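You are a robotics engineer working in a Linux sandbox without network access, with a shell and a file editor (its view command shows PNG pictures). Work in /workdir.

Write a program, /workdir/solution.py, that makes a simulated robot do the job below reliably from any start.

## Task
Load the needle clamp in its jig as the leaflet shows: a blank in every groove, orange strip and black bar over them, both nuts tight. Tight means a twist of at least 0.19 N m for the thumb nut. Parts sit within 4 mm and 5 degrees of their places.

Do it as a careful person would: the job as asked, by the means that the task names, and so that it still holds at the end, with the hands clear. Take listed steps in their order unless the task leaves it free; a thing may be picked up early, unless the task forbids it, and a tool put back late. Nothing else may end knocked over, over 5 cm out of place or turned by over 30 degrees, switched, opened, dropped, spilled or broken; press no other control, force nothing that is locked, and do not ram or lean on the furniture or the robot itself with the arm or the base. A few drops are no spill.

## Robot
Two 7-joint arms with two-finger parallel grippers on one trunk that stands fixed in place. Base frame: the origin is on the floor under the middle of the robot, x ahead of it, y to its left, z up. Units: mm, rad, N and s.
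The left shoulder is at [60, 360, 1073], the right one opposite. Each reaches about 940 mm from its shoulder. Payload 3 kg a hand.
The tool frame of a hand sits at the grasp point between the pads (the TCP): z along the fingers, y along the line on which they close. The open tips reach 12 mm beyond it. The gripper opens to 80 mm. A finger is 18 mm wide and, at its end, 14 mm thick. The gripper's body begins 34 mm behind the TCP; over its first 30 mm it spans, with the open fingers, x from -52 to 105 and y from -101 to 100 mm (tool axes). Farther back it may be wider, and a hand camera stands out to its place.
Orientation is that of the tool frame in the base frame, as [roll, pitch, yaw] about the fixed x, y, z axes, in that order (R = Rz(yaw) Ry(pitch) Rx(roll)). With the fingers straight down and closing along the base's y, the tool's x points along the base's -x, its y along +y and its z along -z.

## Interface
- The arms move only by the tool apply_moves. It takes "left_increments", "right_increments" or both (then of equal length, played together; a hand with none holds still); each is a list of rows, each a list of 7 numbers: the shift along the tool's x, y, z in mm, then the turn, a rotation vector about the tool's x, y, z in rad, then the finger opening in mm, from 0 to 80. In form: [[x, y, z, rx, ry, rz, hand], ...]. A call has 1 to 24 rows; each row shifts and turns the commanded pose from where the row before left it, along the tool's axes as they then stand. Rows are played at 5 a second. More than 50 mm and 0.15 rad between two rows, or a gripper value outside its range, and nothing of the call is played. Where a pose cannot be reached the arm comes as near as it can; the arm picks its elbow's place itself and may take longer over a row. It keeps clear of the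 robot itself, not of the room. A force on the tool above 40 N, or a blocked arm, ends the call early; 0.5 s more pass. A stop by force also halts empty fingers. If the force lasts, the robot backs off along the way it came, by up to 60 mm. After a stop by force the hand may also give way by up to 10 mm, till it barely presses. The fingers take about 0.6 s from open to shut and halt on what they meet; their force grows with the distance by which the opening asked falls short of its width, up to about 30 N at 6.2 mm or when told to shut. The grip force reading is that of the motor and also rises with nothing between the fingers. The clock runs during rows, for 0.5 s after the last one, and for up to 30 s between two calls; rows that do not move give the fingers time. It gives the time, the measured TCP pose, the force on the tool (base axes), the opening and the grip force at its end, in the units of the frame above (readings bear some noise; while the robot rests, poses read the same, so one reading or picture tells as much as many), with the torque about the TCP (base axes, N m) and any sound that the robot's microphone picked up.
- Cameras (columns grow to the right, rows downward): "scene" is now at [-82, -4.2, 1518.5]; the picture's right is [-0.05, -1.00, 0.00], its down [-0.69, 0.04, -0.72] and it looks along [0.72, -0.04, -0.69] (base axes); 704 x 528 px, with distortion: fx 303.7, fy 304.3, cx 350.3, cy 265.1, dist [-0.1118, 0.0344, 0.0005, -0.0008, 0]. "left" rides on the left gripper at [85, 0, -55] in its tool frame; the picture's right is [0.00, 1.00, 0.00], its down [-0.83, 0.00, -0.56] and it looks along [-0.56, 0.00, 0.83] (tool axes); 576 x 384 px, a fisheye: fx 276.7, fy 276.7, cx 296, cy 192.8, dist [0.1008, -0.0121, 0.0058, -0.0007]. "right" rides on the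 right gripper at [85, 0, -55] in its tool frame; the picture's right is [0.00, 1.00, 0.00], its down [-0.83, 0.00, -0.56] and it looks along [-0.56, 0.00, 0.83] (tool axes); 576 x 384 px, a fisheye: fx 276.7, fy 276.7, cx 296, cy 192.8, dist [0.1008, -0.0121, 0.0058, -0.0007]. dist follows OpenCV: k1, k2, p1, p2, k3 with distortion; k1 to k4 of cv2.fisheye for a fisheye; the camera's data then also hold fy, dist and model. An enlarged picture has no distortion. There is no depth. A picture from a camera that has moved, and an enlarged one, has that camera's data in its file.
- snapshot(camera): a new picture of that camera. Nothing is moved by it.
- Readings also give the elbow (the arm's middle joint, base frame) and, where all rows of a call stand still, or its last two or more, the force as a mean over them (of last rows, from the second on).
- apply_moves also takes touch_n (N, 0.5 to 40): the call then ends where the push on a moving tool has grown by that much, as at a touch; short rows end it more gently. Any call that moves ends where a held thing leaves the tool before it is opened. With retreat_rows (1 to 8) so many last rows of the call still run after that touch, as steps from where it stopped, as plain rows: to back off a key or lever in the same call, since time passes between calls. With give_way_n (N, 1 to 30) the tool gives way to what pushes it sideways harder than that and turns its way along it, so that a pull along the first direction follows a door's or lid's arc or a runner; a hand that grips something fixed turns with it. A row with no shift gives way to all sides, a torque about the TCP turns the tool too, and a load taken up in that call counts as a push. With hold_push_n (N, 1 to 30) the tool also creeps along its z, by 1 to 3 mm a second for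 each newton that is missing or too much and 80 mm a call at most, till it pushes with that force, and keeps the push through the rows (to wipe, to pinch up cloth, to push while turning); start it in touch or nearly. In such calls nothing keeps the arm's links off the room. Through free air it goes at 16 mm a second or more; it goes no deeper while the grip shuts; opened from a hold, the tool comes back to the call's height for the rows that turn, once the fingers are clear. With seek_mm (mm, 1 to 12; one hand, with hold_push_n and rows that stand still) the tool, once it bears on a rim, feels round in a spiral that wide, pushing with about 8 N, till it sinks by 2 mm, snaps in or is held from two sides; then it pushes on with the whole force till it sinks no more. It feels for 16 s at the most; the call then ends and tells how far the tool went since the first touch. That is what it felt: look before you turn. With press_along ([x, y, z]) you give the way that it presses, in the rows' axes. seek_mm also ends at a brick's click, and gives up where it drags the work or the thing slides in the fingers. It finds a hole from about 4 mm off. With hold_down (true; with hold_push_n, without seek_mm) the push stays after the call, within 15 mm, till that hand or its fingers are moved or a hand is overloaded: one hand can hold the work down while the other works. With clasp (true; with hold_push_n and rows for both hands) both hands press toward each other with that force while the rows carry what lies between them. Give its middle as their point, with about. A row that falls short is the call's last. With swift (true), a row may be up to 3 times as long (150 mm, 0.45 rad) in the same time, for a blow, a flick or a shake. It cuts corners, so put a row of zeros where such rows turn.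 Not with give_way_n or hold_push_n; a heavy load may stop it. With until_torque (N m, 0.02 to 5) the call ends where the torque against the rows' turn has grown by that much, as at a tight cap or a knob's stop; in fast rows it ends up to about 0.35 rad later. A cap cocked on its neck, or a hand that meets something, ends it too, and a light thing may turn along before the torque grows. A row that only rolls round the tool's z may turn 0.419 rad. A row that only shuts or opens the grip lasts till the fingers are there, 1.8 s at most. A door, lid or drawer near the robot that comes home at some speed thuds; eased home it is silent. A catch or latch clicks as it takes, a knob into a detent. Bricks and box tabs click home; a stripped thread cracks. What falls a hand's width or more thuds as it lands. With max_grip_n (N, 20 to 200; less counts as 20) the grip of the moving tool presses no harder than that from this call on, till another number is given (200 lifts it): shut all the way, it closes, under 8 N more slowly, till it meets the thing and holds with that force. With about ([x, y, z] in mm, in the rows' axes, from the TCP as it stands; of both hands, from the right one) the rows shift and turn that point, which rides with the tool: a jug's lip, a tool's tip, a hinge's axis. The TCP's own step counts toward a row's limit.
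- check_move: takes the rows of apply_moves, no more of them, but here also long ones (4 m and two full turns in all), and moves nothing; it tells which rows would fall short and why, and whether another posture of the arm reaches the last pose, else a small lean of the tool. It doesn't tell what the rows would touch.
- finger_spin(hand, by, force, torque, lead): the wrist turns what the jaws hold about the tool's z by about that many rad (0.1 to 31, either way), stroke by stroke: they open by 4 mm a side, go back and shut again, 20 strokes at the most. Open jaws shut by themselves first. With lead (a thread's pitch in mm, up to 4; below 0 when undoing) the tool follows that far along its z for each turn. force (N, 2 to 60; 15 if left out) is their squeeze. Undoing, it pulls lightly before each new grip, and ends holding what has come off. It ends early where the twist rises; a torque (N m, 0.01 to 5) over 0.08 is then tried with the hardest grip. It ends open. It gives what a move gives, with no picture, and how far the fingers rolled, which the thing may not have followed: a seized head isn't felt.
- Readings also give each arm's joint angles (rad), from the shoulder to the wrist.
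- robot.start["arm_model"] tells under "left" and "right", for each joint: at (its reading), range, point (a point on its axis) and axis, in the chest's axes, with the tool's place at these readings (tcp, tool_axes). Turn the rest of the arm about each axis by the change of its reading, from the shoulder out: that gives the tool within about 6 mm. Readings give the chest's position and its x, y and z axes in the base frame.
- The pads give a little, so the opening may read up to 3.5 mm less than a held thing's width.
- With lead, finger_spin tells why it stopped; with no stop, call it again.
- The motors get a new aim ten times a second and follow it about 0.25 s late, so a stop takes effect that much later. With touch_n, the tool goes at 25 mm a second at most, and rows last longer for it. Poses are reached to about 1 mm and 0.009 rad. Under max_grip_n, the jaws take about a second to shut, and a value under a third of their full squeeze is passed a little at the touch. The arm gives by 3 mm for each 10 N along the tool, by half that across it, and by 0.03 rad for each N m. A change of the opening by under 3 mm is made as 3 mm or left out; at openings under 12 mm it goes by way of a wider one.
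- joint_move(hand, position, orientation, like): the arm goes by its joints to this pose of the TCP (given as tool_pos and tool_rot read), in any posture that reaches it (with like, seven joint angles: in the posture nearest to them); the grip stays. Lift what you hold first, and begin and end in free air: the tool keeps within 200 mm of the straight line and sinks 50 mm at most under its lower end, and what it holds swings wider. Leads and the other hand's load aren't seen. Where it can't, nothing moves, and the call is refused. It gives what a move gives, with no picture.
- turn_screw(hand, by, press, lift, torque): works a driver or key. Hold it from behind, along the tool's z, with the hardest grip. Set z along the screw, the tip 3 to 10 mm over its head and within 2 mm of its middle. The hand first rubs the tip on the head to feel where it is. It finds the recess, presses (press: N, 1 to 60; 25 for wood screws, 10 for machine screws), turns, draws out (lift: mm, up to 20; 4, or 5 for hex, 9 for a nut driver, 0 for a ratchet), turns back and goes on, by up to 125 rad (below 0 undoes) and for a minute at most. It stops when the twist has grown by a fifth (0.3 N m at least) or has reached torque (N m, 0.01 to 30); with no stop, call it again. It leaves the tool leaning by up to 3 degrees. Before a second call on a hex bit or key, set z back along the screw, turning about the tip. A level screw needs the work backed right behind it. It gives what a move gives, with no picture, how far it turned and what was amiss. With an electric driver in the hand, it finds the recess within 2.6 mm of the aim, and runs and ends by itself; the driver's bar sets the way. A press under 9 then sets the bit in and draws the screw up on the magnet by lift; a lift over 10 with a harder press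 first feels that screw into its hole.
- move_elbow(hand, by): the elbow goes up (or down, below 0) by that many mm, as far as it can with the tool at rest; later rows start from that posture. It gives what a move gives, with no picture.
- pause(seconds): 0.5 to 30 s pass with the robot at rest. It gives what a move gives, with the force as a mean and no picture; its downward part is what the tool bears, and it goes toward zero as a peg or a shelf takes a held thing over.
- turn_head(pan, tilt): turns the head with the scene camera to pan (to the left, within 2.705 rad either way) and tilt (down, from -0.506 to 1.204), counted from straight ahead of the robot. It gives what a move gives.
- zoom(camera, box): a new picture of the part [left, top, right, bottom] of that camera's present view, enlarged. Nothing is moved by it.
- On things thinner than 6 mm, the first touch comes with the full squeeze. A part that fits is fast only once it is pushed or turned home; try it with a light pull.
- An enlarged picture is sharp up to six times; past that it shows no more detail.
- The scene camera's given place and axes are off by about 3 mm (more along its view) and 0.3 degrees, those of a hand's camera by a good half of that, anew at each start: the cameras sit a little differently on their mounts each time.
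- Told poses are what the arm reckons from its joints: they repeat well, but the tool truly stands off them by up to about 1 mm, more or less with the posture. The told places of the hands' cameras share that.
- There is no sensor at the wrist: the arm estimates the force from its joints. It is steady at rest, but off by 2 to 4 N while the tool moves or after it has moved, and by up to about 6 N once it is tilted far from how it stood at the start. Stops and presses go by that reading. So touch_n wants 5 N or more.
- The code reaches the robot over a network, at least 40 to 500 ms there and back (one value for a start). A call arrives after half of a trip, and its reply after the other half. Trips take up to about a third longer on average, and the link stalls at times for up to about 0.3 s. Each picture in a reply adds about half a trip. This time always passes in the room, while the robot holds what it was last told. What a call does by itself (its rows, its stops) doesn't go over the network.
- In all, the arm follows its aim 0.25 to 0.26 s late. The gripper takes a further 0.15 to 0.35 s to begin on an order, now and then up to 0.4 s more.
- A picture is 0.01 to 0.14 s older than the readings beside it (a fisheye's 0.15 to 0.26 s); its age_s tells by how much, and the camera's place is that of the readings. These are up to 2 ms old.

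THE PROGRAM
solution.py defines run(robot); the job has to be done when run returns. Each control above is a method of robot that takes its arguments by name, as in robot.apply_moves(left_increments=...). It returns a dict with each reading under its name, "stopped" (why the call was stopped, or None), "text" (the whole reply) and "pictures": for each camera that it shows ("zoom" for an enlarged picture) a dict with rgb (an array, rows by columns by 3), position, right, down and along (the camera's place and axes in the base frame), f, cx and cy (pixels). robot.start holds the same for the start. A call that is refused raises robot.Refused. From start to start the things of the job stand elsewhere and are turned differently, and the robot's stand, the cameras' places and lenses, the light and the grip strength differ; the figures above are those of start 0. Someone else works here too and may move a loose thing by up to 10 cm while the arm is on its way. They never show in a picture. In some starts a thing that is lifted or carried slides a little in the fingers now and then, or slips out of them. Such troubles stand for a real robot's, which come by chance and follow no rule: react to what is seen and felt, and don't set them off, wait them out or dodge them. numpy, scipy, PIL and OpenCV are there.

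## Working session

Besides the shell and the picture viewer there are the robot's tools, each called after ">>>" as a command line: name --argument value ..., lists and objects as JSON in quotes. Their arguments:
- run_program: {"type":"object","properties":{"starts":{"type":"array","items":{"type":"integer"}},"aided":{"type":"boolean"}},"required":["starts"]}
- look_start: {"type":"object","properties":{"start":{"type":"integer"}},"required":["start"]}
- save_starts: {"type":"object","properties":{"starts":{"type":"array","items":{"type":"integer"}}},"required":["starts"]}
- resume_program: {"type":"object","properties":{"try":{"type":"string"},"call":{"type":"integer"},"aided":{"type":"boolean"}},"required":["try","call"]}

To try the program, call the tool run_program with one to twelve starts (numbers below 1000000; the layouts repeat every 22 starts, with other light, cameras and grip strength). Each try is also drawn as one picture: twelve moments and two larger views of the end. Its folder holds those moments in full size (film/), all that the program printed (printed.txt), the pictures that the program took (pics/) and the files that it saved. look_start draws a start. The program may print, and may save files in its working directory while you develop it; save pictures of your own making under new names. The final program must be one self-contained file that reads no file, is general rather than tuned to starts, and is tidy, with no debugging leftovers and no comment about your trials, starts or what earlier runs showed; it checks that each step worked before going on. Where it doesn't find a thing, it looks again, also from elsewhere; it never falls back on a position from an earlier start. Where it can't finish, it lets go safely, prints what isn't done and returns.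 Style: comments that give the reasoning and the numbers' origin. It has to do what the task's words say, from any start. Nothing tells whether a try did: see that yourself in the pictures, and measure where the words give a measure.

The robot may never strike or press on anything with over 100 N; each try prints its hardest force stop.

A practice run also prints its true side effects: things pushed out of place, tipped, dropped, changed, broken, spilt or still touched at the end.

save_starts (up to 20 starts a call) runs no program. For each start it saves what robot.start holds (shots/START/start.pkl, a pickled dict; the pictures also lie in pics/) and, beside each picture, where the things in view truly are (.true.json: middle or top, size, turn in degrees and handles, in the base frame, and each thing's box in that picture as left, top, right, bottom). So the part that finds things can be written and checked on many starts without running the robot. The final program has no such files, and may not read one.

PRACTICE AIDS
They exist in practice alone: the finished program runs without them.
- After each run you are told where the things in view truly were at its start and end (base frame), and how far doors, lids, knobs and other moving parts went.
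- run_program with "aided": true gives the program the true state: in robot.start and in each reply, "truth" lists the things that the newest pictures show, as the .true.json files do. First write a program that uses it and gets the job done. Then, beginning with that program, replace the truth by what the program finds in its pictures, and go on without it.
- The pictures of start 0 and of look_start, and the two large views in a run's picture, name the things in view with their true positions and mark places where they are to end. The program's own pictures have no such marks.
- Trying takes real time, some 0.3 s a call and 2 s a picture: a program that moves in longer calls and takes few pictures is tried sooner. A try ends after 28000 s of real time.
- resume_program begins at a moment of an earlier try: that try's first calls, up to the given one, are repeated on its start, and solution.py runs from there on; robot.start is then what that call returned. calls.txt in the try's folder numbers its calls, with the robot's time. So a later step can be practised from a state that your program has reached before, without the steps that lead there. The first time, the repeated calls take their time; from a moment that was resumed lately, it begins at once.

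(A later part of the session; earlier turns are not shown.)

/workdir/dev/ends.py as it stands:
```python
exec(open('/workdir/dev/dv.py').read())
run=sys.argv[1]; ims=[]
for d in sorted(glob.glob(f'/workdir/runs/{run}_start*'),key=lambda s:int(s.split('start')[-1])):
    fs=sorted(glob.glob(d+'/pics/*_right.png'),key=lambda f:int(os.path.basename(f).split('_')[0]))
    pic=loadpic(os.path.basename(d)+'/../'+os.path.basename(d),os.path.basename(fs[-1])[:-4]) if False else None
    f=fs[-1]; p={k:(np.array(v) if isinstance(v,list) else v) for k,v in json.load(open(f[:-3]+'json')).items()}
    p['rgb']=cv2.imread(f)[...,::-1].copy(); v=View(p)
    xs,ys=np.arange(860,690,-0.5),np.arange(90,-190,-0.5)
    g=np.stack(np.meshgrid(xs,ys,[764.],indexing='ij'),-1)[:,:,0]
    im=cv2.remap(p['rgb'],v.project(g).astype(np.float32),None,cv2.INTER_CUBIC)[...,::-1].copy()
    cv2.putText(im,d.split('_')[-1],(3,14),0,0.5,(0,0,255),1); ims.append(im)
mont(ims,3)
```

View /workdir/pics/m.png

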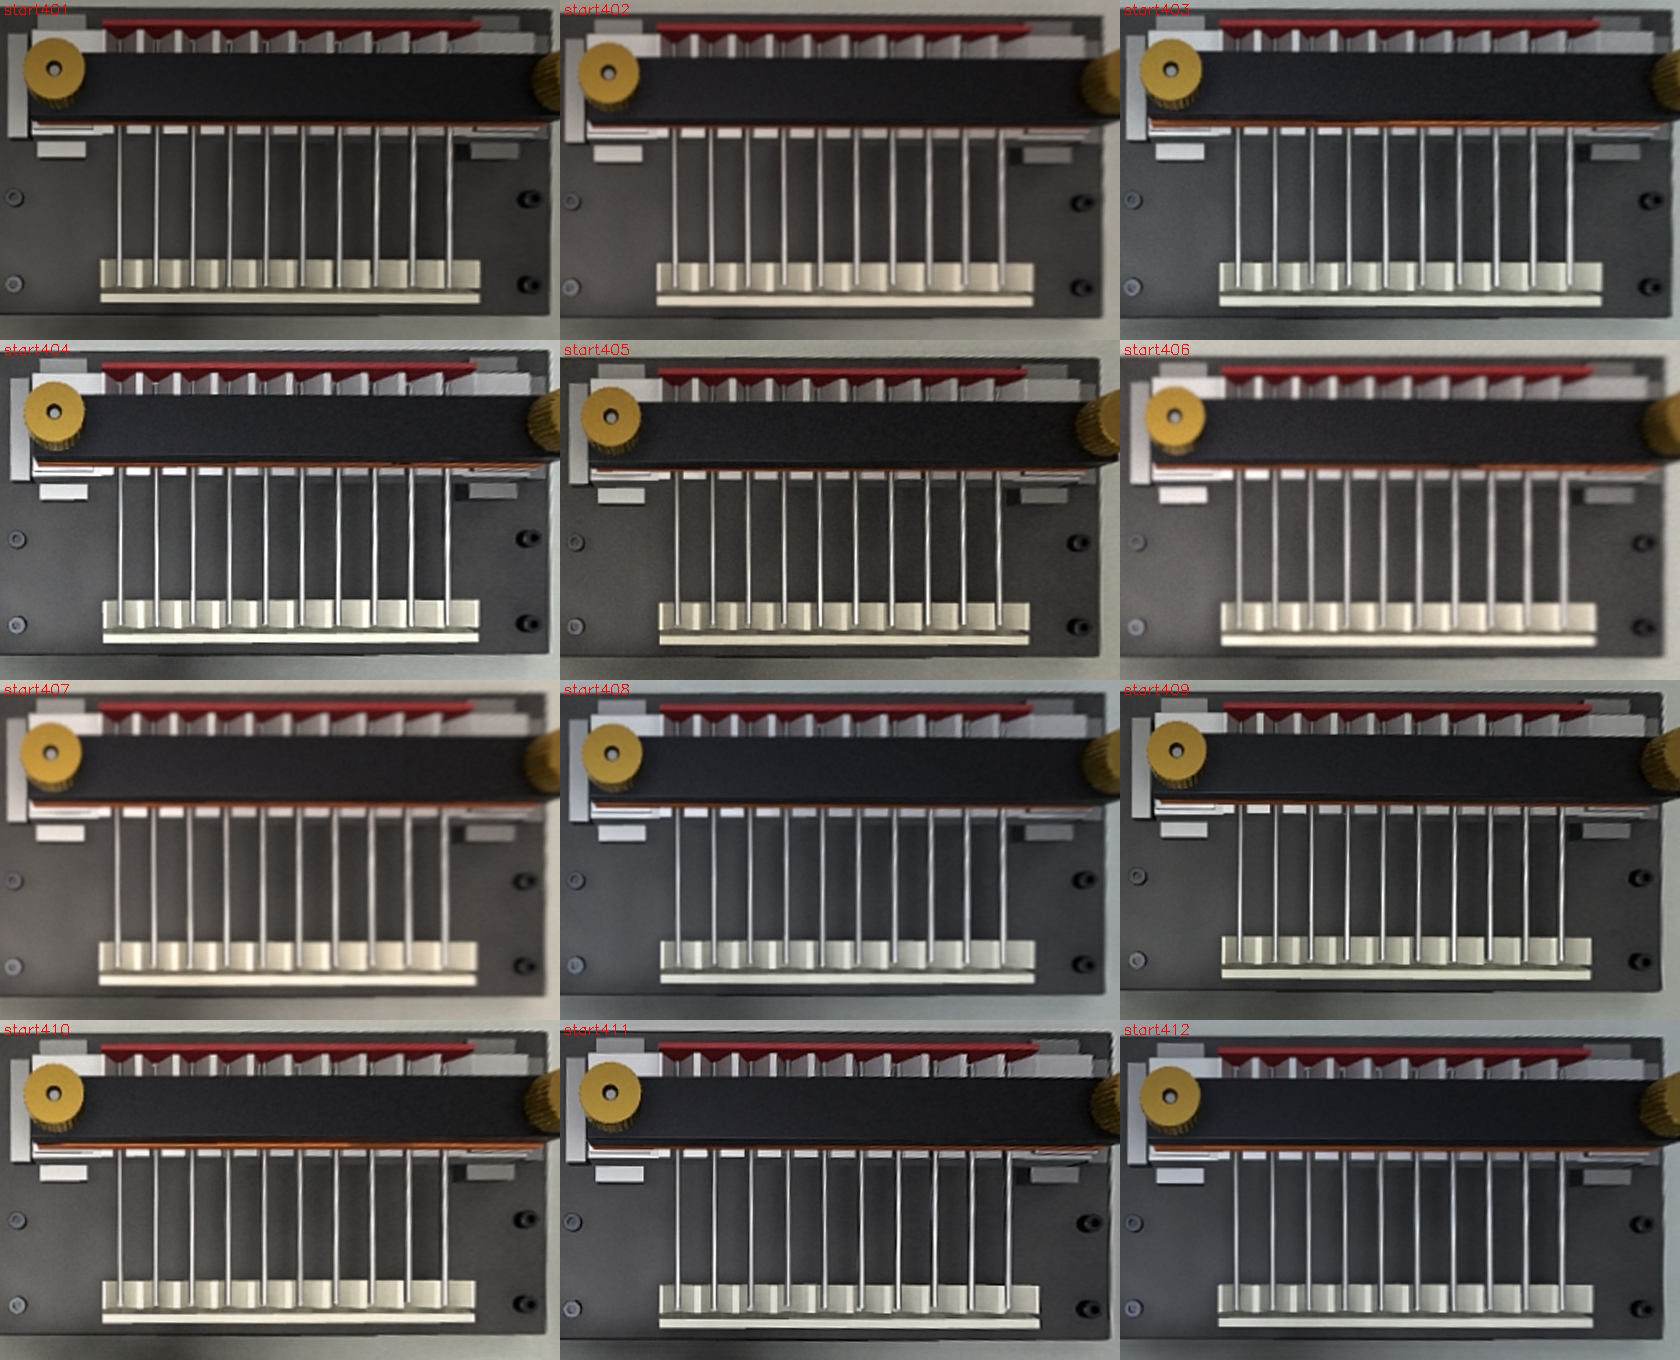

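View /workdir/runs/051_start405/film.png

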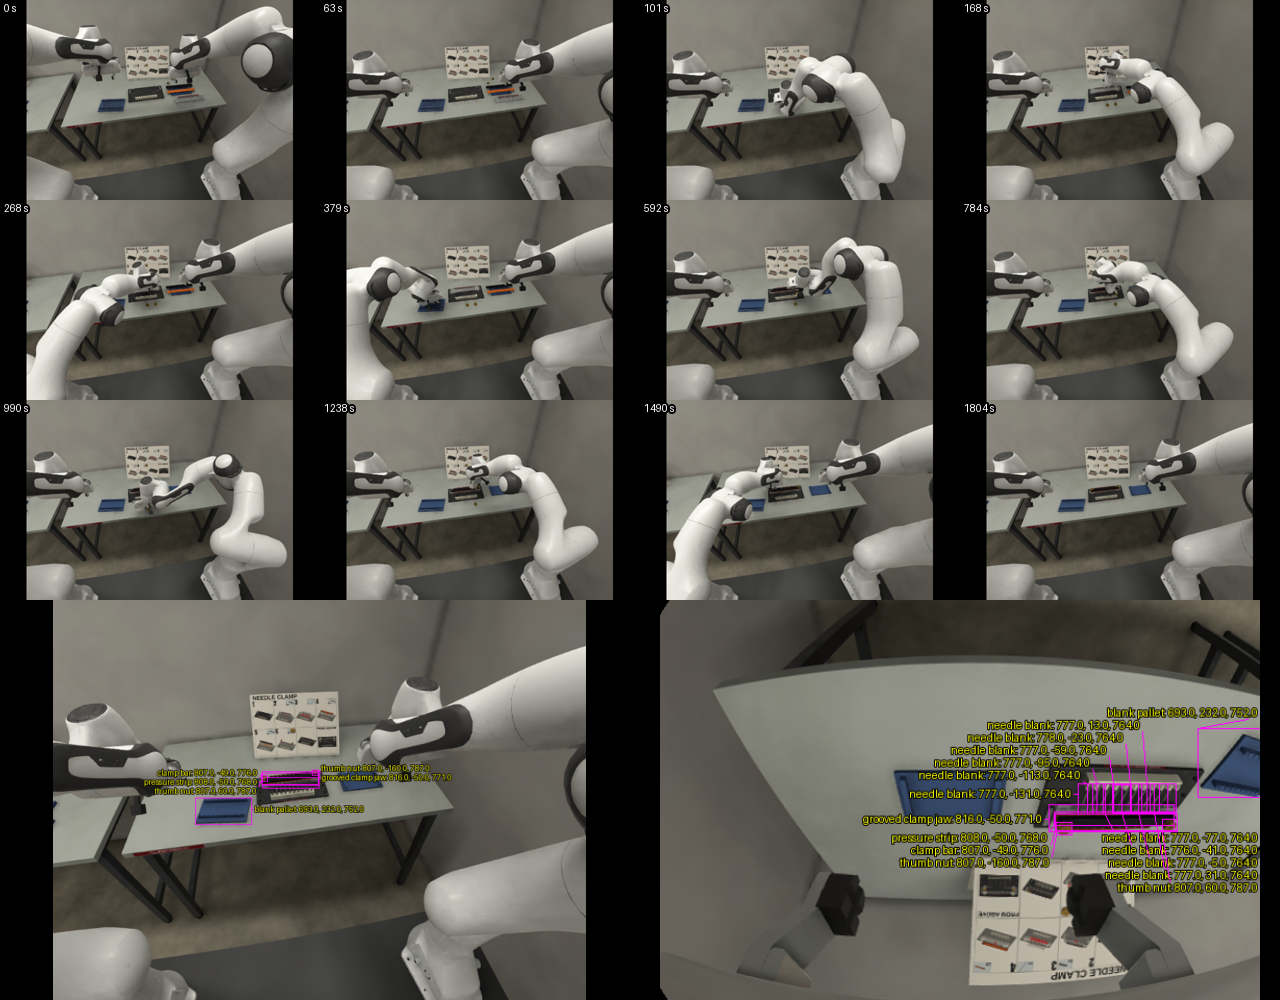

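>>> run_program --starts '[305,413,414,415,416,417,418,419,420,421,422,525]'

```text
start 305: the program ran to its end; ended at 1168 s after 526 calls; force stops 0; side effects: none; picture: runs/052_start305/film.png
truly, at the start (base frame, mm): grooved clamp jaw middle [649.0, -310.0, 761.0], turned -82.0 degrees; needle blank middle [695.0, 321.0, 762.0], turned -65.0 degrees; needle blank middle [704.0, 305.0, 762.0], turned -65.0 degrees; needle blank middle [712.0, 289.0, 762.0], turned -65.0 degrees; needle blank middle [718.0, 272.0, 762.0], turned -65.0 degrees; needle blank middle [727.0, 256.0, 762.0], turned -65.0 degrees; needle blank middle [735.0, 240.0, 762.0], turned -65.0 degrees; needle blank middle [741.0, 223.0, 762.0], turned -65.0 degrees; needle blank middle [750.0, 207.0, 762.0], turned -65.0 degrees; needle blank middle [758.0, 192.0, 762.0], turned -65.0 degrees; needle blank middle [764.0, 174.0, 762.0], turned -65.0 degrees; pressure strip middle [745.0, -317.0, 763.0], turned -90.0 degrees; clamp bar middle [805.0, -317.0, 765.0], turned -90.0 degrees; thumb nut middle [869.0, -248.0, 746.0], turned -126.0 degrees; thumb nut middle [909.0, -371.0, 746.0], turned -66.0 degrees; strip rest middle [775.0, -317.0, 750.0], turned -90.0 degrees
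truly, at the end (base frame, mm): grooved clamp jaw middle [816.0, -50.0, 771.0], turned -90.0 degrees; needle blank middle [776.0, -131.0, 764.0], turned -90.0 degrees; needle blank middle [777.0, -113.0, 764.0], turned -90.0 degrees; needle blank middle [775.0, -95.0, 764.0], turned -90.0 degrees; needle blank middle [775.0, -76.0, 764.0], turned -90.0 degrees; needle blank middle [775.0, -59.0, 764.0], turned -90.0 degrees; needle blank middle [776.0, -41.0, 764.0], turned -90.0 degrees; needle blank middle [776.0, -23.0, 764.0], turned -90.0 degrees; needle blank middle [776.0, -5.0, 764.0], turned -90.0 degrees; needle blank middle [775.0, 13.0, 764.0], turned -90.0 degrees; needle blank middle [776.0, 31.0, 764.0], turned -90.0 degrees; pressure strip middle [808.0, -50.0, 768.0], turned -90.0 degrees; clamp bar middle [807.0, -49.0, 776.0], turned -90.0 degrees; thumb nut middle [807.0, -160.0, 787.0], turned -154.0 degrees; thumb nut middle [807.0, 60.0, 787.0], turned -93.0 degrees; blank pallet middle [730.0, 248.0, 752.0], turned -65.0 degrees
The clamp is loaded. The nuts took 0.44 and 0.31 N m.

start 413: the program ran to its end; ended at 1093 s after 414 calls; force stops 0; side effects: none; picture: runs/052_start413/film.png
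truly, at the start (base frame, mm): grooved clamp jaw middle [641.0, -259.0, 761.0], turned -92.0 degrees; needle blank middle [774.0, 325.0, 762.0], turned -60.0 degrees; needle blank middle [784.0, 310.0, 762.0], turned -60.0 degrees; needle blank middle [793.0, 295.0, 762.0], turned -60.0 degrees; needle blank middle [801.0, 278.0, 762.0], turned -60.0 degrees; needle blank middle [811.0, 263.0, 762.0], turned -60.0 degrees; needle blank middle [820.0, 248.0, 762.0], turned -60.0 degrees; needle blank middle [828.0, 232.0, 762.0], turned -60.0 degrees; needle blank middle [838.0, 216.0, 762.0], turned -60.0 degrees; needle blank middle [848.0, 201.0, 762.0], turned -60.0 degrees; needle blank middle [855.0, 185.0, 762.0], turned -60.0 degrees; pressure strip middle [751.0, -383.0, 763.0], turned -83.0 degrees; clamp bar middle [810.0, -376.0, 765.0], turned -83.0 degrees; thumb nut middle [896.0, -209.0, 746.0], turned -104.0 degrees; thumb nut middle [901.0, -285.0, 746.0], turned -105.0 degrees; strip rest middle [780.0, -380.0, 750.0], turned -83.0 degrees
truly, at the end (base frame, mm): grooved clamp jaw middle [816.0, -50.0, 771.0], turned -90.0 degrees; needle blank middle [776.0, -131.0, 764.0], turned -90.0 degrees; needle blank middle [775.0, -113.0, 764.0], turned -90.0 degrees; needle blank middle [775.0, -95.0, 764.0], turned -90.0 degrees; needle blank middle [776.0, -77.0, 764.0], turned -90.0 degrees; needle blank middle [776.0, -59.0, 764.0], turned -90.0 degrees; needle blank middle [776.0, -41.0, 764.0], turned -90.0 degrees; needle blank middle [777.0, -23.0, 764.0], turned 90.0 degrees; needle blank middle [776.0, -5.0, 764.0], turned -90.0 degrees; needle blank middle [777.0, 13.0, 764.0], turned -90.0 degrees; needle blank middle [776.0, 31.0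, 764.0], turned -90.0 degrees; pressure strip middle [807.0, -50.0, 768.0], turned -91.0 degrees; clamp bar middle [807.0, -50.0, 776.0], turned -90.0 degrees; thumb nut middle [807.0, 60.0, 787.0], turned -135.0 degrees; thumb nut middle [807.0, -160.0, 787.0], turned -137.0 degrees; strip rest middle [780.0, -379.0, 750.0], turned -83.0 degrees
The clamp is loaded. The nuts took 0.47 and 0.43 N m.

start 414: the program ran to its end; ended at 1301 s after 467 calls; force stops 0; side effects: none; picture: runs/052_start414/film.png
truly, at the start (base frame, mm): grooved clamp jaw middle [634.0, -304.0, 761.0], turned -95.0 degrees; needle blank middle [819.0, 314.0, 762.0], turned -100.0 degrees; needle blank middle [816.0, 296.0, 762.0], turned -100.0 degrees; needle blank middle [814.0, 278.0, 762.0], turned -100.0 degrees; needle blank middle [809.0, 261.0, 762.0], turned -100.0 degrees; needle blank middle [807.0, 243.0, 762.0], turned -100.0 degrees; needle blank middle [805.0, 225.0, 762.0], turned -100.0 degrees; needle blank middle [799.0, 208.0, 762.0], turned -100.0 degrees; needle blank middle [797.0, 190.0, 762.0], turned -100.0 degrees; needle blank middle [795.0, 172.0, 762.0], turned -100.0 degrees; needle blank middle [790.0, 155.0, 762.0], turned -100.0 degrees; pressure strip middle [740.0, -323.0, 763.0], turned -84.0 degrees; clamp bar middle [800.0, -317.0, 765.0], turned -84.0 degrees; thumb nut middle [910.0, -293.0, 746.0], turned -91.0 degrees; thumb nut middle [902.0, -232.0, 746.0], turned -125.0 degrees; blank pallet middle [805.0, 234.0, 752.0], turned -100.0 degrees
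truly, at the end (base frame, mm): grooved clamp jaw middle [816.0, -50.0, 771.0], turned -90.0 degrees; needle blank middle [777.0, -131.0, 764.0], turned -90.0 degrees; needle blank middle [777.0, -113.0, 764.0], turned -90.0 degrees; needle blank middle [777.0, -95.0, 764.0], turned -90.0 degrees; needle blank middle [776.0, -77.0, 764.0], turned -90.0 degrees; needle blank middle [777.0, -59.0, 764.0], turned -90.0 degrees; needle blank middle [776.0, -41.0, 764.0], turned -90.0 degrees; needle blank middle [776.0, -23.0, 764.0], turned -90.0 degrees; needle blank middle [776.0, -5.0, 764.0], turned -90.0 degrees; needle blank middle [776.0, 13.0, 764.0], turned -90.0 degrees; needle blank middle [776.0, 31.0, 764.0], turned -90.0 degrees; pressure strip middle [808.0, -50.0, 768.0], turned -90.0 degrees; clamp bar middle [808.0, -49.0, 776.0], turned -90.0 degrees; thumb nut middle [807.0, -160.0, 787.0], turned -121.0 degrees; thumb nut middle [807.0, 60.0, 787.0], turned -159.0 degrees; strip rest middle [770.0, -320.0, 750.0], turned -84.0 degrees
The clamp is loaded. The nuts took 0.49 and 0.36 N m.

start 415: the program ran to its end; ended at 1261 s after 554 calls; force stops 0; side effects: none; picture: runs/052_start415/film.png
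truly, at the start (base frame, mm): grooved clamp jaw middle [649.0, -310.0, 761.0], turned -82.0 degrees; needle blank middle [695.0, 321.0, 762.0], turned -65.0 degrees; needle blank middle [704.0, 305.0, 762.0], turned -65.0 degrees; needle blank middle [712.0, 289.0, 762.0], turned -65.0 degrees; needle blank middle [718.0, 272.0, 762.0], turned -65.0 degrees; needle blank middle [727.0, 256.0, 762.0], turned -65.0 degrees; needle blank middle [735.0, 240.0, 762.0], turned -65.0 degrees; needle blank middle [741.0, 223.0, 762.0], turned -65.0 degrees; needle blank middle [750.0, 207.0, 762.0], turned -65.0 degrees; needle blank middle [758.0, 192.0, 762.0], turned -65.0 degrees; needle blank middle [764.0, 174.0, 762.0], turned -65.0 degrees; pressure strip middle [745.0, -317.0, 763.0], turned -90.0 degrees; clamp bar middle [805.0, -317.0, 765.0], turned -90.0 degrees; thumb nut middle [869.0, -248.0, 746.0], turned -126.0 degrees; thumb nut middle [909.0, -371.0, 746.0], turned -66.0 degrees; blank pallet middle [730.0, 248.0, 752.0], turned -65.0 degrees
truly, at the end (base frame, mm): grooved clamp jaw middle [816.0, -49.0, 771.0], turned -90.0 degrees; needle blank middle [778.0, -131.0, 764.0], turned -90.0 degrees; needle blank middle [778.0, -113.0, 764.0], turned -90.0 degrees; needle blank middle [777.0, -95.0, 764.0], turned -90.0 degrees; needle blank middle [777.0, -77.0, 764.0], turned -90.0 degrees; needle blank middle [778.0, -59.0, 764.0], turned -90.0 degrees; needle blank middle [777.0, -41.0, 764.0], turned 90.0 degrees; needle blank middle [776.0, -23.0, 764.0], turned -90.0 degrees; needle blank middle [777.0, -5.0, 764.0], turned -90.0 degrees; needle blank middle [778.0, 13.0, 764.0], turned -90.0 degrees; needle blank middle [777.0, 31.0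, 764.0], turned -90.0 degrees; pressure strip middle [807.0, -50.0, 768.0], turned -90.0 degrees; clamp bar middle [808.0, -49.0, 776.0], turned -90.0 degrees; thumb nut middle [808.0, 61.0, 787.0], turned -155.0 degrees; thumb nut middle [807.0, -159.0, 787.0], turned -93.0 degrees; blank pallet middle [730.0, 249.0, 752.0], turned -65.0 degrees
Mishap: the strip slipped out of the right hand.
The clamp is loaded. The nuts took 0.32 and 0.38 N m.

start 416: the program ran to its end; ended at 1287 s after 455 calls; force stops 0; side effects: none; picture: runs/052_start416/film.png
truly, at the start (base frame, mm): grooved clamp jaw middle [640.0, -391.0, 761.0], turned -96.0 degrees; needle blank middle [713.0, 322.0, 762.0], turned -54.0 degrees; needle blank middle [724.0, 308.0, 762.0], turned -54.0 degrees; needle blank middle [736.0, 294.0, 762.0], turned -54.0 degrees; needle blank middle [745.0, 279.0, 762.0], turned -54.0 degrees; needle blank middle [756.0, 265.0, 762.0], turned -54.0 degrees; needle blank middle [767.0, 251.0, 762.0], turned -54.0 degrees; needle blank middle [776.0, 235.0, 762.0], turned -54.0 degrees; needle blank middle [788.0, 221.0, 762.0], turned -54.0 degrees; needle blank middle [799.0, 207.0, 762.0], turned -54.0 degrees; needle blank middle [808.0, 191.0, 762.0], turned -54.0 degrees; pressure strip middle [748.0, -370.0, 763.0], turned -96.0 degrees; clamp bar middle [807.0, -376.0, 765.0], turned -96.0 degrees; thumb nut middle [879.0, -270.0, 746.0], turned -100.0 degrees; thumb nut middle [877.0, -360.0, 746.0], turned -102.0 degrees; blank pallet middle [761.0, 257.0, 752.0], turned -54.0 degrees
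truly, at the end (base frame, mm): grooved clamp jaw middle [816.0, -50.0, 771.0], turned -90.0 degrees; needle blank middle [777.0, -131.0, 764.0], turned -90.0 degrees; needle blank middle [776.0, -113.0, 764.0], turned -90.0 degrees; needle blank middle [777.0, -95.0, 764.0], turned -90.0 degrees; needle blank middle [776.0, -77.0, 764.0], turned -90.0 degrees; needle blank middle [776.0, -59.0, 764.0], turned -90.0 degrees; needle blank middle [776.0, -41.0, 764.0], turned -90.0 degrees; needle blank middle [777.0, -23.0, 764.0], turned -90.0 degrees; needle blank middle [777.0, -5.0, 764.0], turned -90.0 degrees; needle blank middle [777.0, 13.0, 764.0], turned -90.0 degrees; needle blank middle [776.0, 31.0, 764.0], turned -90.0 degrees; pressure strip middle [807.0, -51.0, 768.0], turned -90.0 degrees; clamp bar middle [807.0, -50.0, 776.0], turned -90.0 degrees; thumb nut middle [807.0, 60.0, 787.0], turned -136.0 degrees; thumb nut middle [807.0, -160.0, 787.0], turned -134.0 degrees; blank pallet middle [762.0, 257.0, 752.0], turned -54.0 degrees
Mishap: nut 1 doesn't show as it should.
Mishap: the nut 1 slipped out of the left hand.
The clamp is loaded. The nuts took 0.46 and 0.46 N m.

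start 417: the program ran to its end; ended at 1082 s after 412 calls; force stops 0; side effects: none; picture: runs/052_start417/film.png
truly, at the start (base frame, mm): grooved clamp jaw middle [605.0, -337.0, 761.0], turned -80.0 degrees; needle blank middle [727.0, 337.0, 762.0], turned -87.0 degrees; needle blank middle [729.0, 319.0, 762.0], turned -87.0 degrees; needle blank middle [731.0, 301.0, 762.0], turned -87.0 degrees; needle blank middle [730.0, 283.0, 762.0], turned -87.0 degrees; needle blank middle [732.0, 265.0, 762.0], turned -87.0 degrees; needle blank middle [734.0, 247.0, 762.0], turned -87.0 degrees; needle blank middle [733.0, 229.0, 762.0], turned -87.0 degrees; needle blank middle [735.0, 211.0, 762.0], turned -87.0 degrees; needle blank middle [737.0, 193.0, 762.0], turned -87.0 degrees; needle blank middle [736.0, 175.0, 762.0], turned -87.0 degrees; pressure strip middle [740.0, -350.0, 763.0], turned -91.0 degrees; clamp bar middle [800.0, -351.0, 765.0], turned -91.0 degrees; thumb nut middle [911.0, -250.0, 746.0], turned -93.0 degrees; thumb nut middle [887.0, -295.0, 746.0], turned -87.0 degrees; blank pallet middle [732.0, 256.0, 752.0], turned -87.0 degrees
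truly, at the end (base frame, mm): grooved clamp jaw middle [816.0, -50.0, 771.0], turned -90.0 degrees; needle blank middle [777.0, -131.0, 764.0], turned -90.0 degrees; needle blank middle [777.0, -113.0, 764.0], turned -90.0 degrees; needle blank middle [777.0, -95.0, 764.0], turned -90.0 degrees; needle blank middle [777.0, -77.0, 764.0], turned -90.0 degrees; needle blank middle [777.0, -59.0, 764.0], turned -89.0 degrees; needle blank middle [777.0, -41.0, 764.0], turned -90.0 degrees; needle blank middle [776.0, -23.0, 764.0], turned -90.0 degrees; needle blank middle [776.0, -5.0, 764.0], turned 90.0 degrees; needle blank middle [777.0, 13.0, 764.0], turned -90.0 degrees; needle blank middle [776.0, 31.0, 764.0], turned -90.0 degrees; pressure strip middle [808.0, -50.0, 768.0], turned -90.0 degrees; clamp bar middle [808.0, -49.0, 776.0], turned -90.0 degrees; thumb nut middle [808.0, 60.0, 787.0], turned -125.0 degrees; thumb nut middle [807.0, -160.0, 787.0], turned -118.0 degrees; blank pallet middle [733.0, 255.0, 752.0], turned -87.0 degrees
The clamp is loaded. The nuts took 0.45 and 0.48 N m.

start 418: the program ran to its end; ended at 1464 s after 724 calls; force stops 0; side effects: none; picture: runs/052_start418/film.png
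truly, at the start (base frame, mm): grooved clamp jaw middle [639.0, -316.0, 761.0], turned -78.0 degrees; needle blank middle [709.0, 307.0, 762.0], turned -90.0 degrees; needle blank middle [710.0, 289.0, 762.0], turned -90.0 degrees; needle blank middle [711.0, 271.0, 762.0], turned -90.0 degrees; needle blank middle [708.0, 253.0, 762.0], turned -90.0 degrees; needle blank middle [709.0, 235.0, 762.0], turned -90.0 degrees; needle blank middle [710.0, 217.0, 762.0], turned -90.0 degrees; needle blank middle [708.0, 199.0, 762.0], turned -90.0 degrees; needle blank middle [709.0, 181.0, 762.0], turned -90.0 degrees; needle blank middle [710.0, 163.0, 762.0], turned -90.0 degrees; needle blank middle [708.0, 145.0, 762.0], turned -90.0 degrees; pressure strip middle [748.0, -381.0, 763.0], turned -95.0 degrees; clamp bar middle [807.0, -386.0, 765.0], turned -95.0 degrees; thumb nut middle [877.0, -288.0, 746.0], turned -110.0 degrees; thumb nut middle [899.0, -339.0, 746.0], turned -83.0 degrees; blank pallet middle [709.0, 226.0, 752.0], turned -90.0 degrees
truly, at the end (base frame, mm): grooved clamp jaw middle [816.0, -50.0, 771.0], turned -90.0 degrees; needle blank middle [775.0, -131.0, 764.0], turned -90.0 degrees; needle blank middle [775.0, -113.0, 764.0], turned -90.0 degrees; needle blank middle [775.0, -95.0, 764.0], turned -90.0 degrees; needle blank middle [776.0, -77.0, 764.0], turned -90.0 degrees; needle blank middle [776.0, -59.0, 764.0], turned 90.0 degrees; needle blank middle [775.0, -41.0, 764.0], turned -90.0 degrees; needle blank middle [775.0, -23.0, 764.0], turned -90.0 degrees; needle blank middle [777.0, -5.0, 764.0], turned -90.0 degrees; needle blank middle [776.0, 13.0, 764.0], turned -90.0 degrees; needle blank middle [776.0, 31.0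, 764.0], turned -90.0 degrees; pressure strip middle [807.0, -50.0, 768.0], turned -90.0 degrees; clamp bar middle [807.0, -49.0, 776.0], turned -90.0 degrees; thumb nut middle [807.0, 60.0, 787.0], turned -131.0 degrees; thumb nut middle [807.0, -160.0, 787.0], turned -110.0 degrees; blank pallet middle [709.0, 226.0, 752.0], turned -90.0 degrees
Mishap: the nut 0 is not where it was.
The clamp is loaded. The nuts took 0.24 and 0.26 N m.

start 419: the program ran to its end; ended at 1302 s after 511 calls; force stops 0; side effects: none; picture: runs/052_start419/film.png
truly, at the start (base frame, mm): grooved clamp jaw middle [623.0, -386.0, 761.0], turned -93.0 degrees; needle blank middle [672.0, 339.0, 762.0], turned -64.0 degrees; needle blank middle [681.0, 323.0, 762.0], turned -64.0 degrees; needle blank middle [690.0, 307.0, 762.0], turned -64.0 degrees; needle blank middle [696.0, 290.0, 762.0], turned -64.0 degrees; needle blank middle [705.0, 275.0, 762.0], turned -64.0 degrees; needle blank middle [714.0, 259.0, 762.0], turned -64.0 degrees; needle blank middle [720.0, 242.0, 762.0], turned -64.0 degrees; needle blank middle [729.0, 226.0, 762.0], turned -64.0 degrees; needle blank middle [738.0, 211.0, 762.0], turned -64.0 degrees; needle blank middle [744.0, 194.0, 762.0], turned -64.0 degrees; pressure strip middle [718.0, -319.0, 763.0], turned -85.0 degrees; clamp bar middle [778.0, -314.0, 765.0], turned -85.0 degrees; thumb nut middle [851.0, -274.0, 746.0], turned -97.0 degrees; thumb nut middle [907.0, -269.0, 746.0], turned -80.0 degrees; blank pallet middle [709.0, 267.0, 752.0], turned -64.0 degrees
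truly, at the end (base frame, mm): grooved clamp jaw middle [816.0, -50.0, 771.0], turned -90.0 degrees; needle blank middle [777.0, -131.0, 764.0], turned 90.0 degrees; needle blank middle [776.0, -113.0, 764.0], turned -90.0 degrees; needle blank middle [776.0, -95.0, 764.0], turned -90.0 degrees; needle blank middle [776.0, -77.0, 764.0], turned -90.0 degrees; needle blank middle [776.0, -59.0, 764.0], turned -90.0 degrees; needle blank middle [775.0, -41.0, 764.0], turned -90.0 degrees; needle blank middle [776.0, -23.0, 764.0], turned 90.0 degrees; needle blank middle [776.0, -5.0, 764.0], turned -90.0 degrees; needle blank middle [777.0, 13.0, 764.0], turned -90.0 degrees; needle blank middle [776.0, 31.0, 764.0], turned -90.0 degrees; pressure strip middle [807.0, -51.0, 768.0], turned -90.0 degrees; clamp bar middle [806.0, -50.0, 776.0], turned -90.0 degrees; thumb nut middle [807.0, -160.0, 787.0], turned -128.0 degrees; thumb nut middle [807.0, 60.0, 787.0], turned -101.0 degrees; blank pallet middle [710.0, 265.0, 752.0], turned -64.0 degrees
Mishap: the nut 1 is not where it was.
The clamp is loaded. The nuts took 0.46 and 0.39 N m.

start 420: the program ran to its end; ended at 1495 s after 580 calls; force stops 0; side effects: none; picture: runs/052_start420/film.png
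truly, at the start (base frame, mm): grooved clamp jaw middle [613.0, -396.0, 761.0], turned -79.0 degrees; needle blank middle [799.0, 318.0, 762.0], turned -88.0 degrees; needle blank middle [800.0, 300.0, 762.0], turned -88.0 degrees; needle blank middle [802.0, 282.0, 762.0], turned -88.0 degrees; needle blank middle [801.0, 264.0, 762.0], turned -88.0 degrees; needle blank middle [802.0, 246.0, 762.0], turned -88.0 degrees; needle blank middle [804.0, 228.0, 762.0], turned -88.0 degrees; needle blank middle [803.0, 210.0, 762.0], turned -88.0 degrees; needle blank middle [805.0, 192.0, 762.0], turned -88.0 degrees; needle blank middle [806.0, 174.0, 762.0], turned -88.0 degrees; needle blank middle [805.0, 156.0, 762.0], turned -88.0 degrees; pressure strip middle [734.0, -316.0, 763.0], turned -94.0 degrees; clamp bar middle [794.0, -320.0, 765.0], turned -94.0 degrees; thumb nut middle [904.0, -159.0, 746.0], turned -104.0 degrees; thumb nut middle [902.0, -345.0, 746.0], turned -92.0 degrees; strip rest middle [764.0, -318.0, 750.0], turned -94.0 degrees
truly, at the end (base frame, mm): grooved clamp jaw middle [816.0, -50.0, 771.0], turned -90.0 degrees; needle blank middle [777.0, -131.0, 764.0], turned -90.0 degrees; needle blank middle [776.0, -113.0, 764.0], turned -90.0 degrees; needle blank middle [777.0, -95.0, 764.0], turned -90.0 degrees; needle blank middle [776.0, -77.0, 764.0], turned -90.0 degrees; needle blank middle [776.0, -59.0, 764.0], turned -90.0 degrees; needle blank middle [777.0, -41.0, 764.0], turned -90.0 degrees; needle blank middle [777.0, -23.0, 764.0], turned -90.0 degrees; needle blank middle [776.0, -5.0, 764.0], turned 90.0 degrees; needle blank middle [776.0, 13.0, 764.0], turned -90.0 degrees; needle blank middle [776.0, 31.0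, 764.0], turned -90.0 degrees; pressure strip middle [807.0, -50.0, 768.0], turned -90.0 degrees; clamp bar middle [808.0, -49.0, 776.0], turned -90.0 degrees; thumb nut middle [807.0, -160.0, 787.0], turned -136.0 degrees; thumb nut middle [807.0, 60.0, 787.0], turned -122.0 degrees; strip rest middle [764.0, -318.0, 750.0], turned -94.0 degrees
Mishap: the bar slipped out of the right hand.
The clamp is loaded. The nuts took 0.32 and 0.32 N m.

start 421: the program ran to its end; ended at 1192 s after 484 calls; force stops 0; side effects: none; picture: runs/052_start421/film.png
truly, at the start (base frame, mm): grooved clamp jaw middle [599.0, -357.0, 761.0], turned -82.0 degrees; needle blank middle [632.0, 301.0, 762.0], turned -58.0 degrees; needle blank middle [643.0, 286.0, 762.0], turned -58.0 degrees; needle blank middle [653.0, 271.0, 762.0], turned -58.0 degrees; needle blank middle [661.0, 255.0, 762.0], turned -58.0 degrees; needle blank middle [672.0, 240.0, 762.0], turned -58.0 degrees; needle blank middle [682.0, 226.0, 762.0], turned -58.0 degrees; needle blank middle [690.0, 209.0, 762.0], turned -58.0 degrees; needle blank middle [700.0, 195.0, 762.0], turned -58.0 degrees; needle blank middle [711.0, 180.0, 762.0], turned -58.0 degrees; needle blank middle [719.0, 164.0, 762.0], turned -58.0 degrees; pressure strip middle [723.0, -358.0, 763.0], turned -92.0 degrees; clamp bar middle [783.0, -360.0, 765.0], turned -92.0 degrees; thumb nut middle [845.0, -298.0, 746.0], turned -90.0 degrees; thumb nut middle [892.0, -275.0, 746.0], turned -82.0 degrees; blank pallet middle [676.0, 233.0, 752.0], turned -58.0 degrees
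truly, at the end (base frame, mm): grooved clamp jaw middle [816.0, -50.0, 771.0], turned -90.0 degrees; needle blank middle [776.0, -131.0, 764.0], turned -90.0 degrees; needle blank middle [777.0, -113.0, 764.0], turned -90.0 degrees; needle blank middle [776.0, -95.0, 764.0], turned -90.0 degrees; needle blank middle [775.0, -77.0, 764.0], turned -90.0 degrees; needle blank middle [777.0, -59.0, 764.0], turned -90.0 degrees; needle blank middle [776.0, -41.0, 764.0], turned -90.0 degrees; needle blank middle [777.0, -23.0, 764.0], turned -90.0 degrees; needle blank middle [776.0, -5.0, 764.0], turned -90.0 degrees; needle blank middle [777.0, 13.0, 764.0], turned -90.0 degrees; needle blank middle [776.0, 31.0, 764.0], turned -90.0 degrees; pressure strip middle [808.0, -50.0, 768.0], turned -90.0 degrees; clamp bar middle [807.0, -50.0, 776.0], turned -90.0 degrees; thumb nut middle [807.0, 60.0, 787.0], turned -110.0 degrees; thumb nut middle [807.0, -160.0, 787.0], turned -105.0 degrees; blank pallet middle [677.0, 233.0, 752.0], turned -58.0 degrees
Mishap: the nut 1 slipped out of the right hand.
The clamp is loaded. The nuts took 0.38 and 0.42 N m.

start 422: the program ran to its end; ended at 1080 s after 456 calls; force stops 0; side effects: none; picture: runs/052_start422/film.png
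truly, at the start (base frame, mm): grooved clamp jaw middle [632.0, -376.0, 761.0], turned -102.0 degrees; needle blank middle [753.0, 361.0, 762.0], turned -98.0 degrees; needle blank middle [751.0, 343.0, 762.0], turned -98.0 degrees; needle blank middle [750.0, 325.0, 762.0], turned -98.0 degrees; needle blank middle [745.0, 307.0, 762.0], turned -98.0 degrees; needle blank middle [743.0, 289.0, 762.0], turned -98.0 degrees; needle blank middle [742.0, 271.0, 762.0], turned -98.0 degrees; needle blank middle [737.0, 254.0, 762.0], turned -98.0 degrees; needle blank middle [736.0, 236.0, 762.0], turned -98.0 degrees; needle blank middle [734.0, 218.0, 762.0], turned -98.0 degrees; needle blank middle [730.0, 200.0, 762.0], turned -98.0 degrees; pressure strip middle [737.0, -356.0, 763.0], turned -86.0 degrees; clamp bar middle [797.0, -352.0, 765.0], turned -86.0 degrees; thumb nut middle [929.0, -276.0, 746.0], turned -104.0 degrees; thumb nut middle [879.0, -311.0, 746.0], turned -79.0 degrees; strip rest middle [767.0, -354.0, 750.0], turned -86.0 degrees
truly, at the end (base frame, mm): grooved clamp jaw middle [816.0, -50.0, 771.0], turned -90.0 degrees; needle blank middle [775.0, -131.0, 764.0], turned -90.0 degrees; needle blank middle [775.0, -113.0, 764.0], turned -90.0 degrees; needle blank middle [776.0, -95.0, 764.0], turned -90.0 degrees; needle blank middle [776.0, -77.0, 764.0], turned -90.0 degrees; needle blank middle [776.0, -59.0, 764.0], turned -90.0 degrees; needle blank middle [775.0, -41.0, 764.0], turned -90.0 degrees; needle blank middle [775.0, -23.0, 764.0], turned -90.0 degrees; needle blank middle [777.0, -5.0, 764.0], turned 90.0 degrees; needle blank middle [776.0, 13.0, 764.0], turned -90.0 degrees; needle blank middle [776.0, 31.0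, 764.0], turned -90.0 degrees; pressure strip middle [808.0, -50.0, 768.0], turned -90.0 degrees; clamp bar middle [807.0, -49.0, 776.0], turned -90.0 degrees; thumb nut middle [807.0, -160.0, 787.0], turned -134.0 degrees; thumb nut middle [807.0, 60.0, 787.0], turned -111.0 degrees; blank pallet middle [743.0, 283.0, 752.0], turned -98.0 degrees
The clamp is loaded. The nuts took 0.43 and 0.41 N m.

start 525: the program ran to its end; ended at 1275 s after 462 calls; force stops 0; side effects: none; picture: runs/052_start525/film.png
truly, at the start (base frame, mm): grooved clamp jaw middle [649.0, -310.0, 761.0], turned -82.0 degrees; needle blank middle [695.0, 321.0, 762.0], turned -65.0 degrees; needle blank middle [704.0, 305.0, 762.0], turned -65.0 degrees; needle blank middle [712.0, 289.0, 762.0], turned -65.0 degrees; needle blank middle [718.0, 272.0, 762.0], turned -65.0 degrees; needle blank middle [727.0, 256.0, 762.0], turned -65.0 degrees; needle blank middle [735.0, 240.0, 762.0], turned -65.0 degrees; needle blank middle [741.0, 223.0, 762.0], turned -65.0 degrees; needle blank middle [750.0, 207.0, 762.0], turned -65.0 degrees; needle blank middle [758.0, 192.0, 762.0], turned -65.0 degrees; needle blank middle [764.0, 174.0, 762.0], turned -65.0 degrees; pressure strip middle [745.0, -317.0, 763.0], turned -90.0 degrees; clamp bar middle [805.0, -317.0, 765.0], turned -90.0 degrees; thumb nut middle [869.0, -248.0, 746.0], turned -126.0 degrees; thumb nut middle [909.0, -371.0, 746.0], turned -66.0 degrees; strip rest middle [775.0, -317.0, 750.0], turned -90.0 degrees
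truly, at the end (base frame, mm): grooved clamp jaw middle [816.0, -50.0, 771.0], turned -90.0 degrees; needle blank middle [776.0, -131.0, 764.0], turned -90.0 degrees; needle blank middle [777.0, -113.0, 764.0], turned -90.0 degrees; needle blank middle [776.0, -95.0, 764.0], turned -90.0 degrees; needle blank middle [777.0, -77.0, 764.0], turned -90.0 degrees; needle blank middle [776.0, -59.0, 764.0], turned -90.0 degrees; needle blank middle [776.0, -41.0, 764.0], turned -90.0 degrees; needle blank middle [776.0, -23.0, 764.0], turned -90.0 degrees; needle blank middle [777.0, -5.0, 764.0], turned -90.0 degrees; needle blank middle [776.0, 13.0, 764.0], turned -90.0 degrees; needle blank middle [777.0, 31.0, 764.0], turned -90.0 degrees; pressure strip middle [807.0, -50.0, 768.0], turned -90.0 degrees; clamp bar middle [808.0, -49.0, 776.0], turned -90.0 degrees; thumb nut middle [807.0, -160.0, 787.0], turned -155.0 degrees; thumb nut middle [807.0, 60.0, 787.0], turned -99.0 degrees; blank pallet middle [730.0, 248.0, 752.0], turned -65.0 degrees
The clamp is loaded. The nuts took 0.48 and 0.38 N m.
```

```bash
cd /workdir && python dev/ends.py 052 && cmp solution.py runs/052_start525/solution.py && cmp solution.py runs/051_start401/solution.py && echo same && grep -h Mishap runs/05[12]_start*/printed.txt | sed 's/[0-9]//' | sort | uniq -c && grep -c slipped runs/05[12]_start*/printed.txt | grep -v ':0' && grep -nE -i "start [0-9]|trial|debug|TODO|imwrite|np\.save|np\.load" solution.py | head
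```

```text
same
      1 Mishap: nut  doesn't show as it should.
      1 Mishap: the bar slipped out of the right hand.
      1 Mishap: the fingers didn't get the nut .
      1 Mishap: the fingers met something on their way to the blank.
      6 Mishap: the nut  is not where it was.
      1 Mishap: the nut  slipped out of the left hand.
      2 Mishap: the nut  slipped out of the right hand.
      2 Mishap: the strip slipped out of the right hand.
runs/051_start405/printed.txt:1
runs/051_start411/printed.txt:1
runs/052_start415/printed.txt:1
runs/052_start416/printed.txt:1
runs/052_start420/printed.txt:1
runs/052_start421/printed.txt:1
```

View /workdir/pics/m.png

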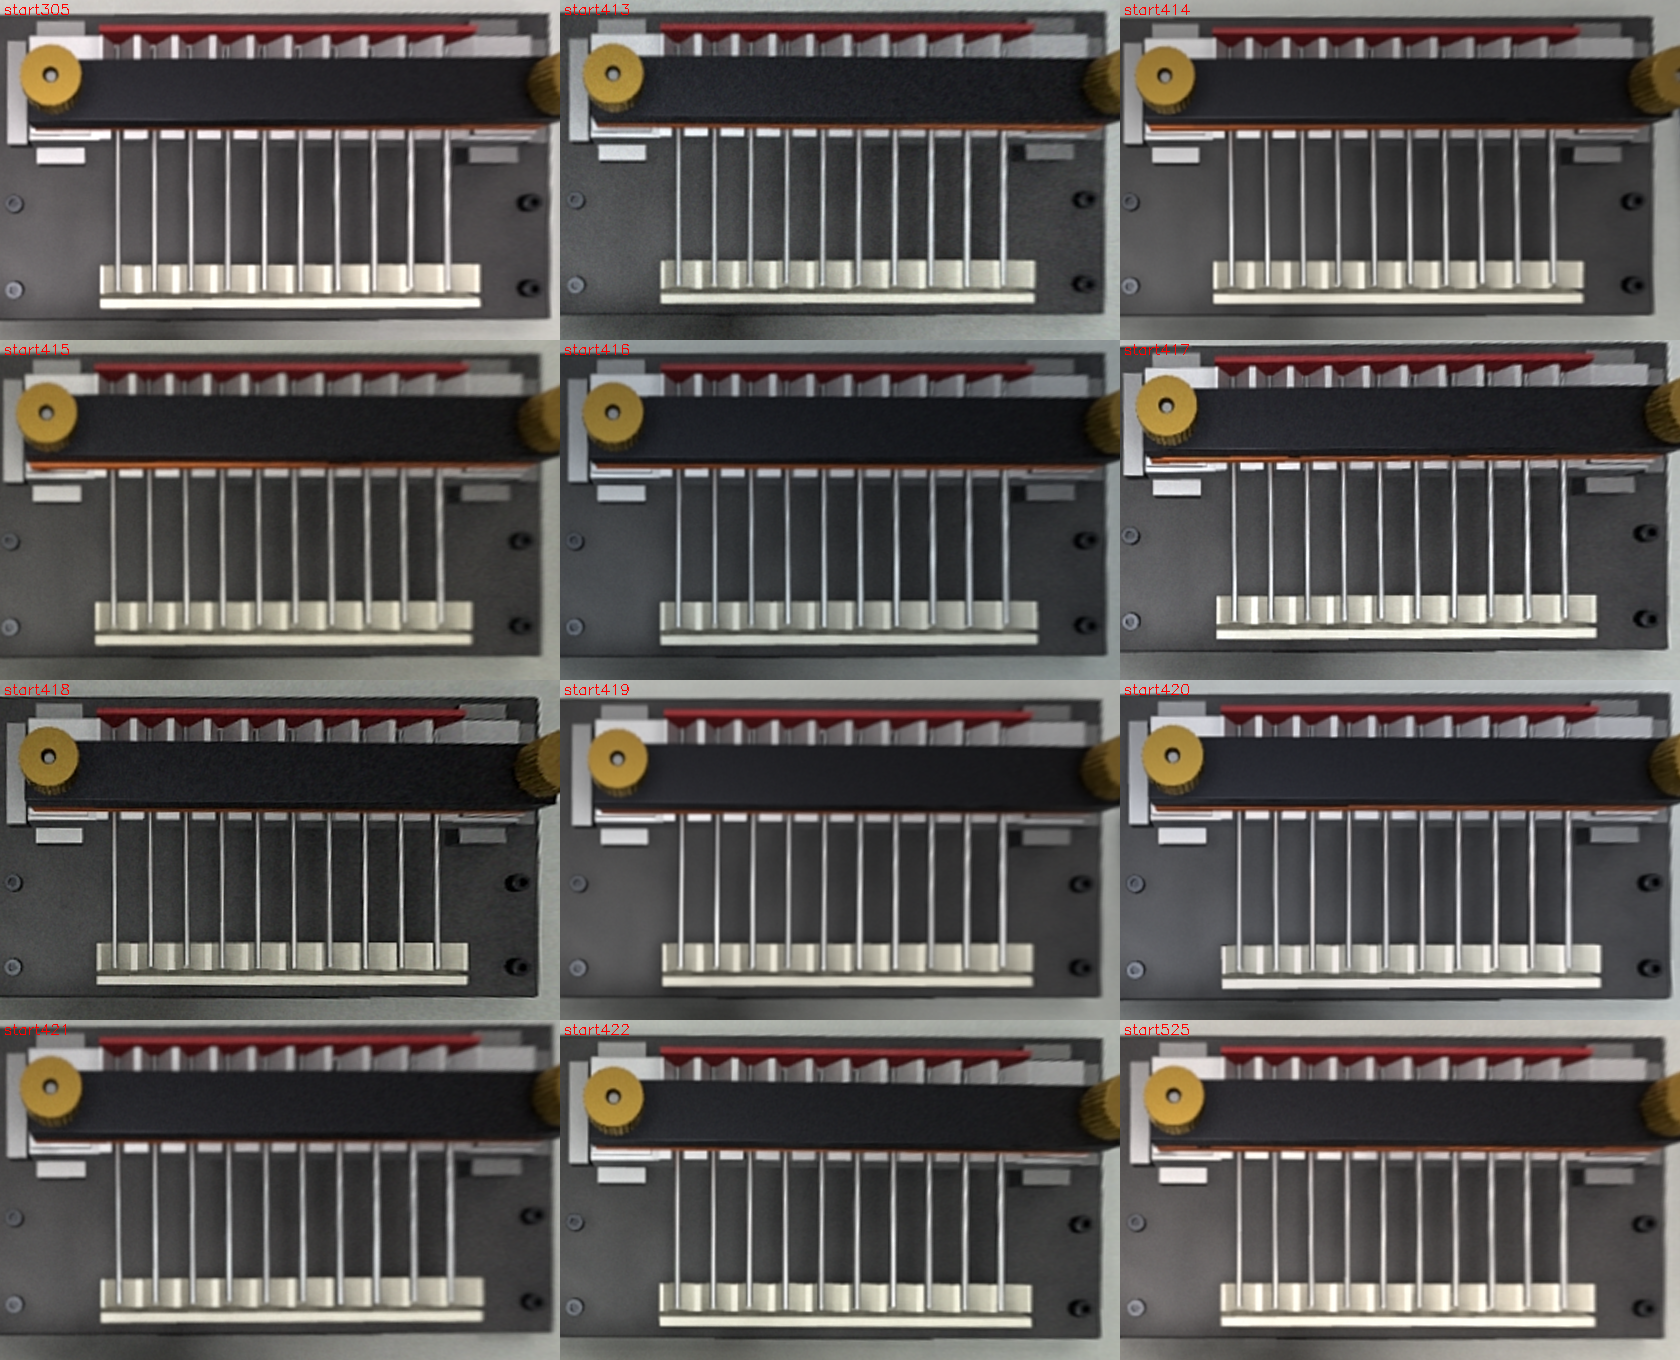

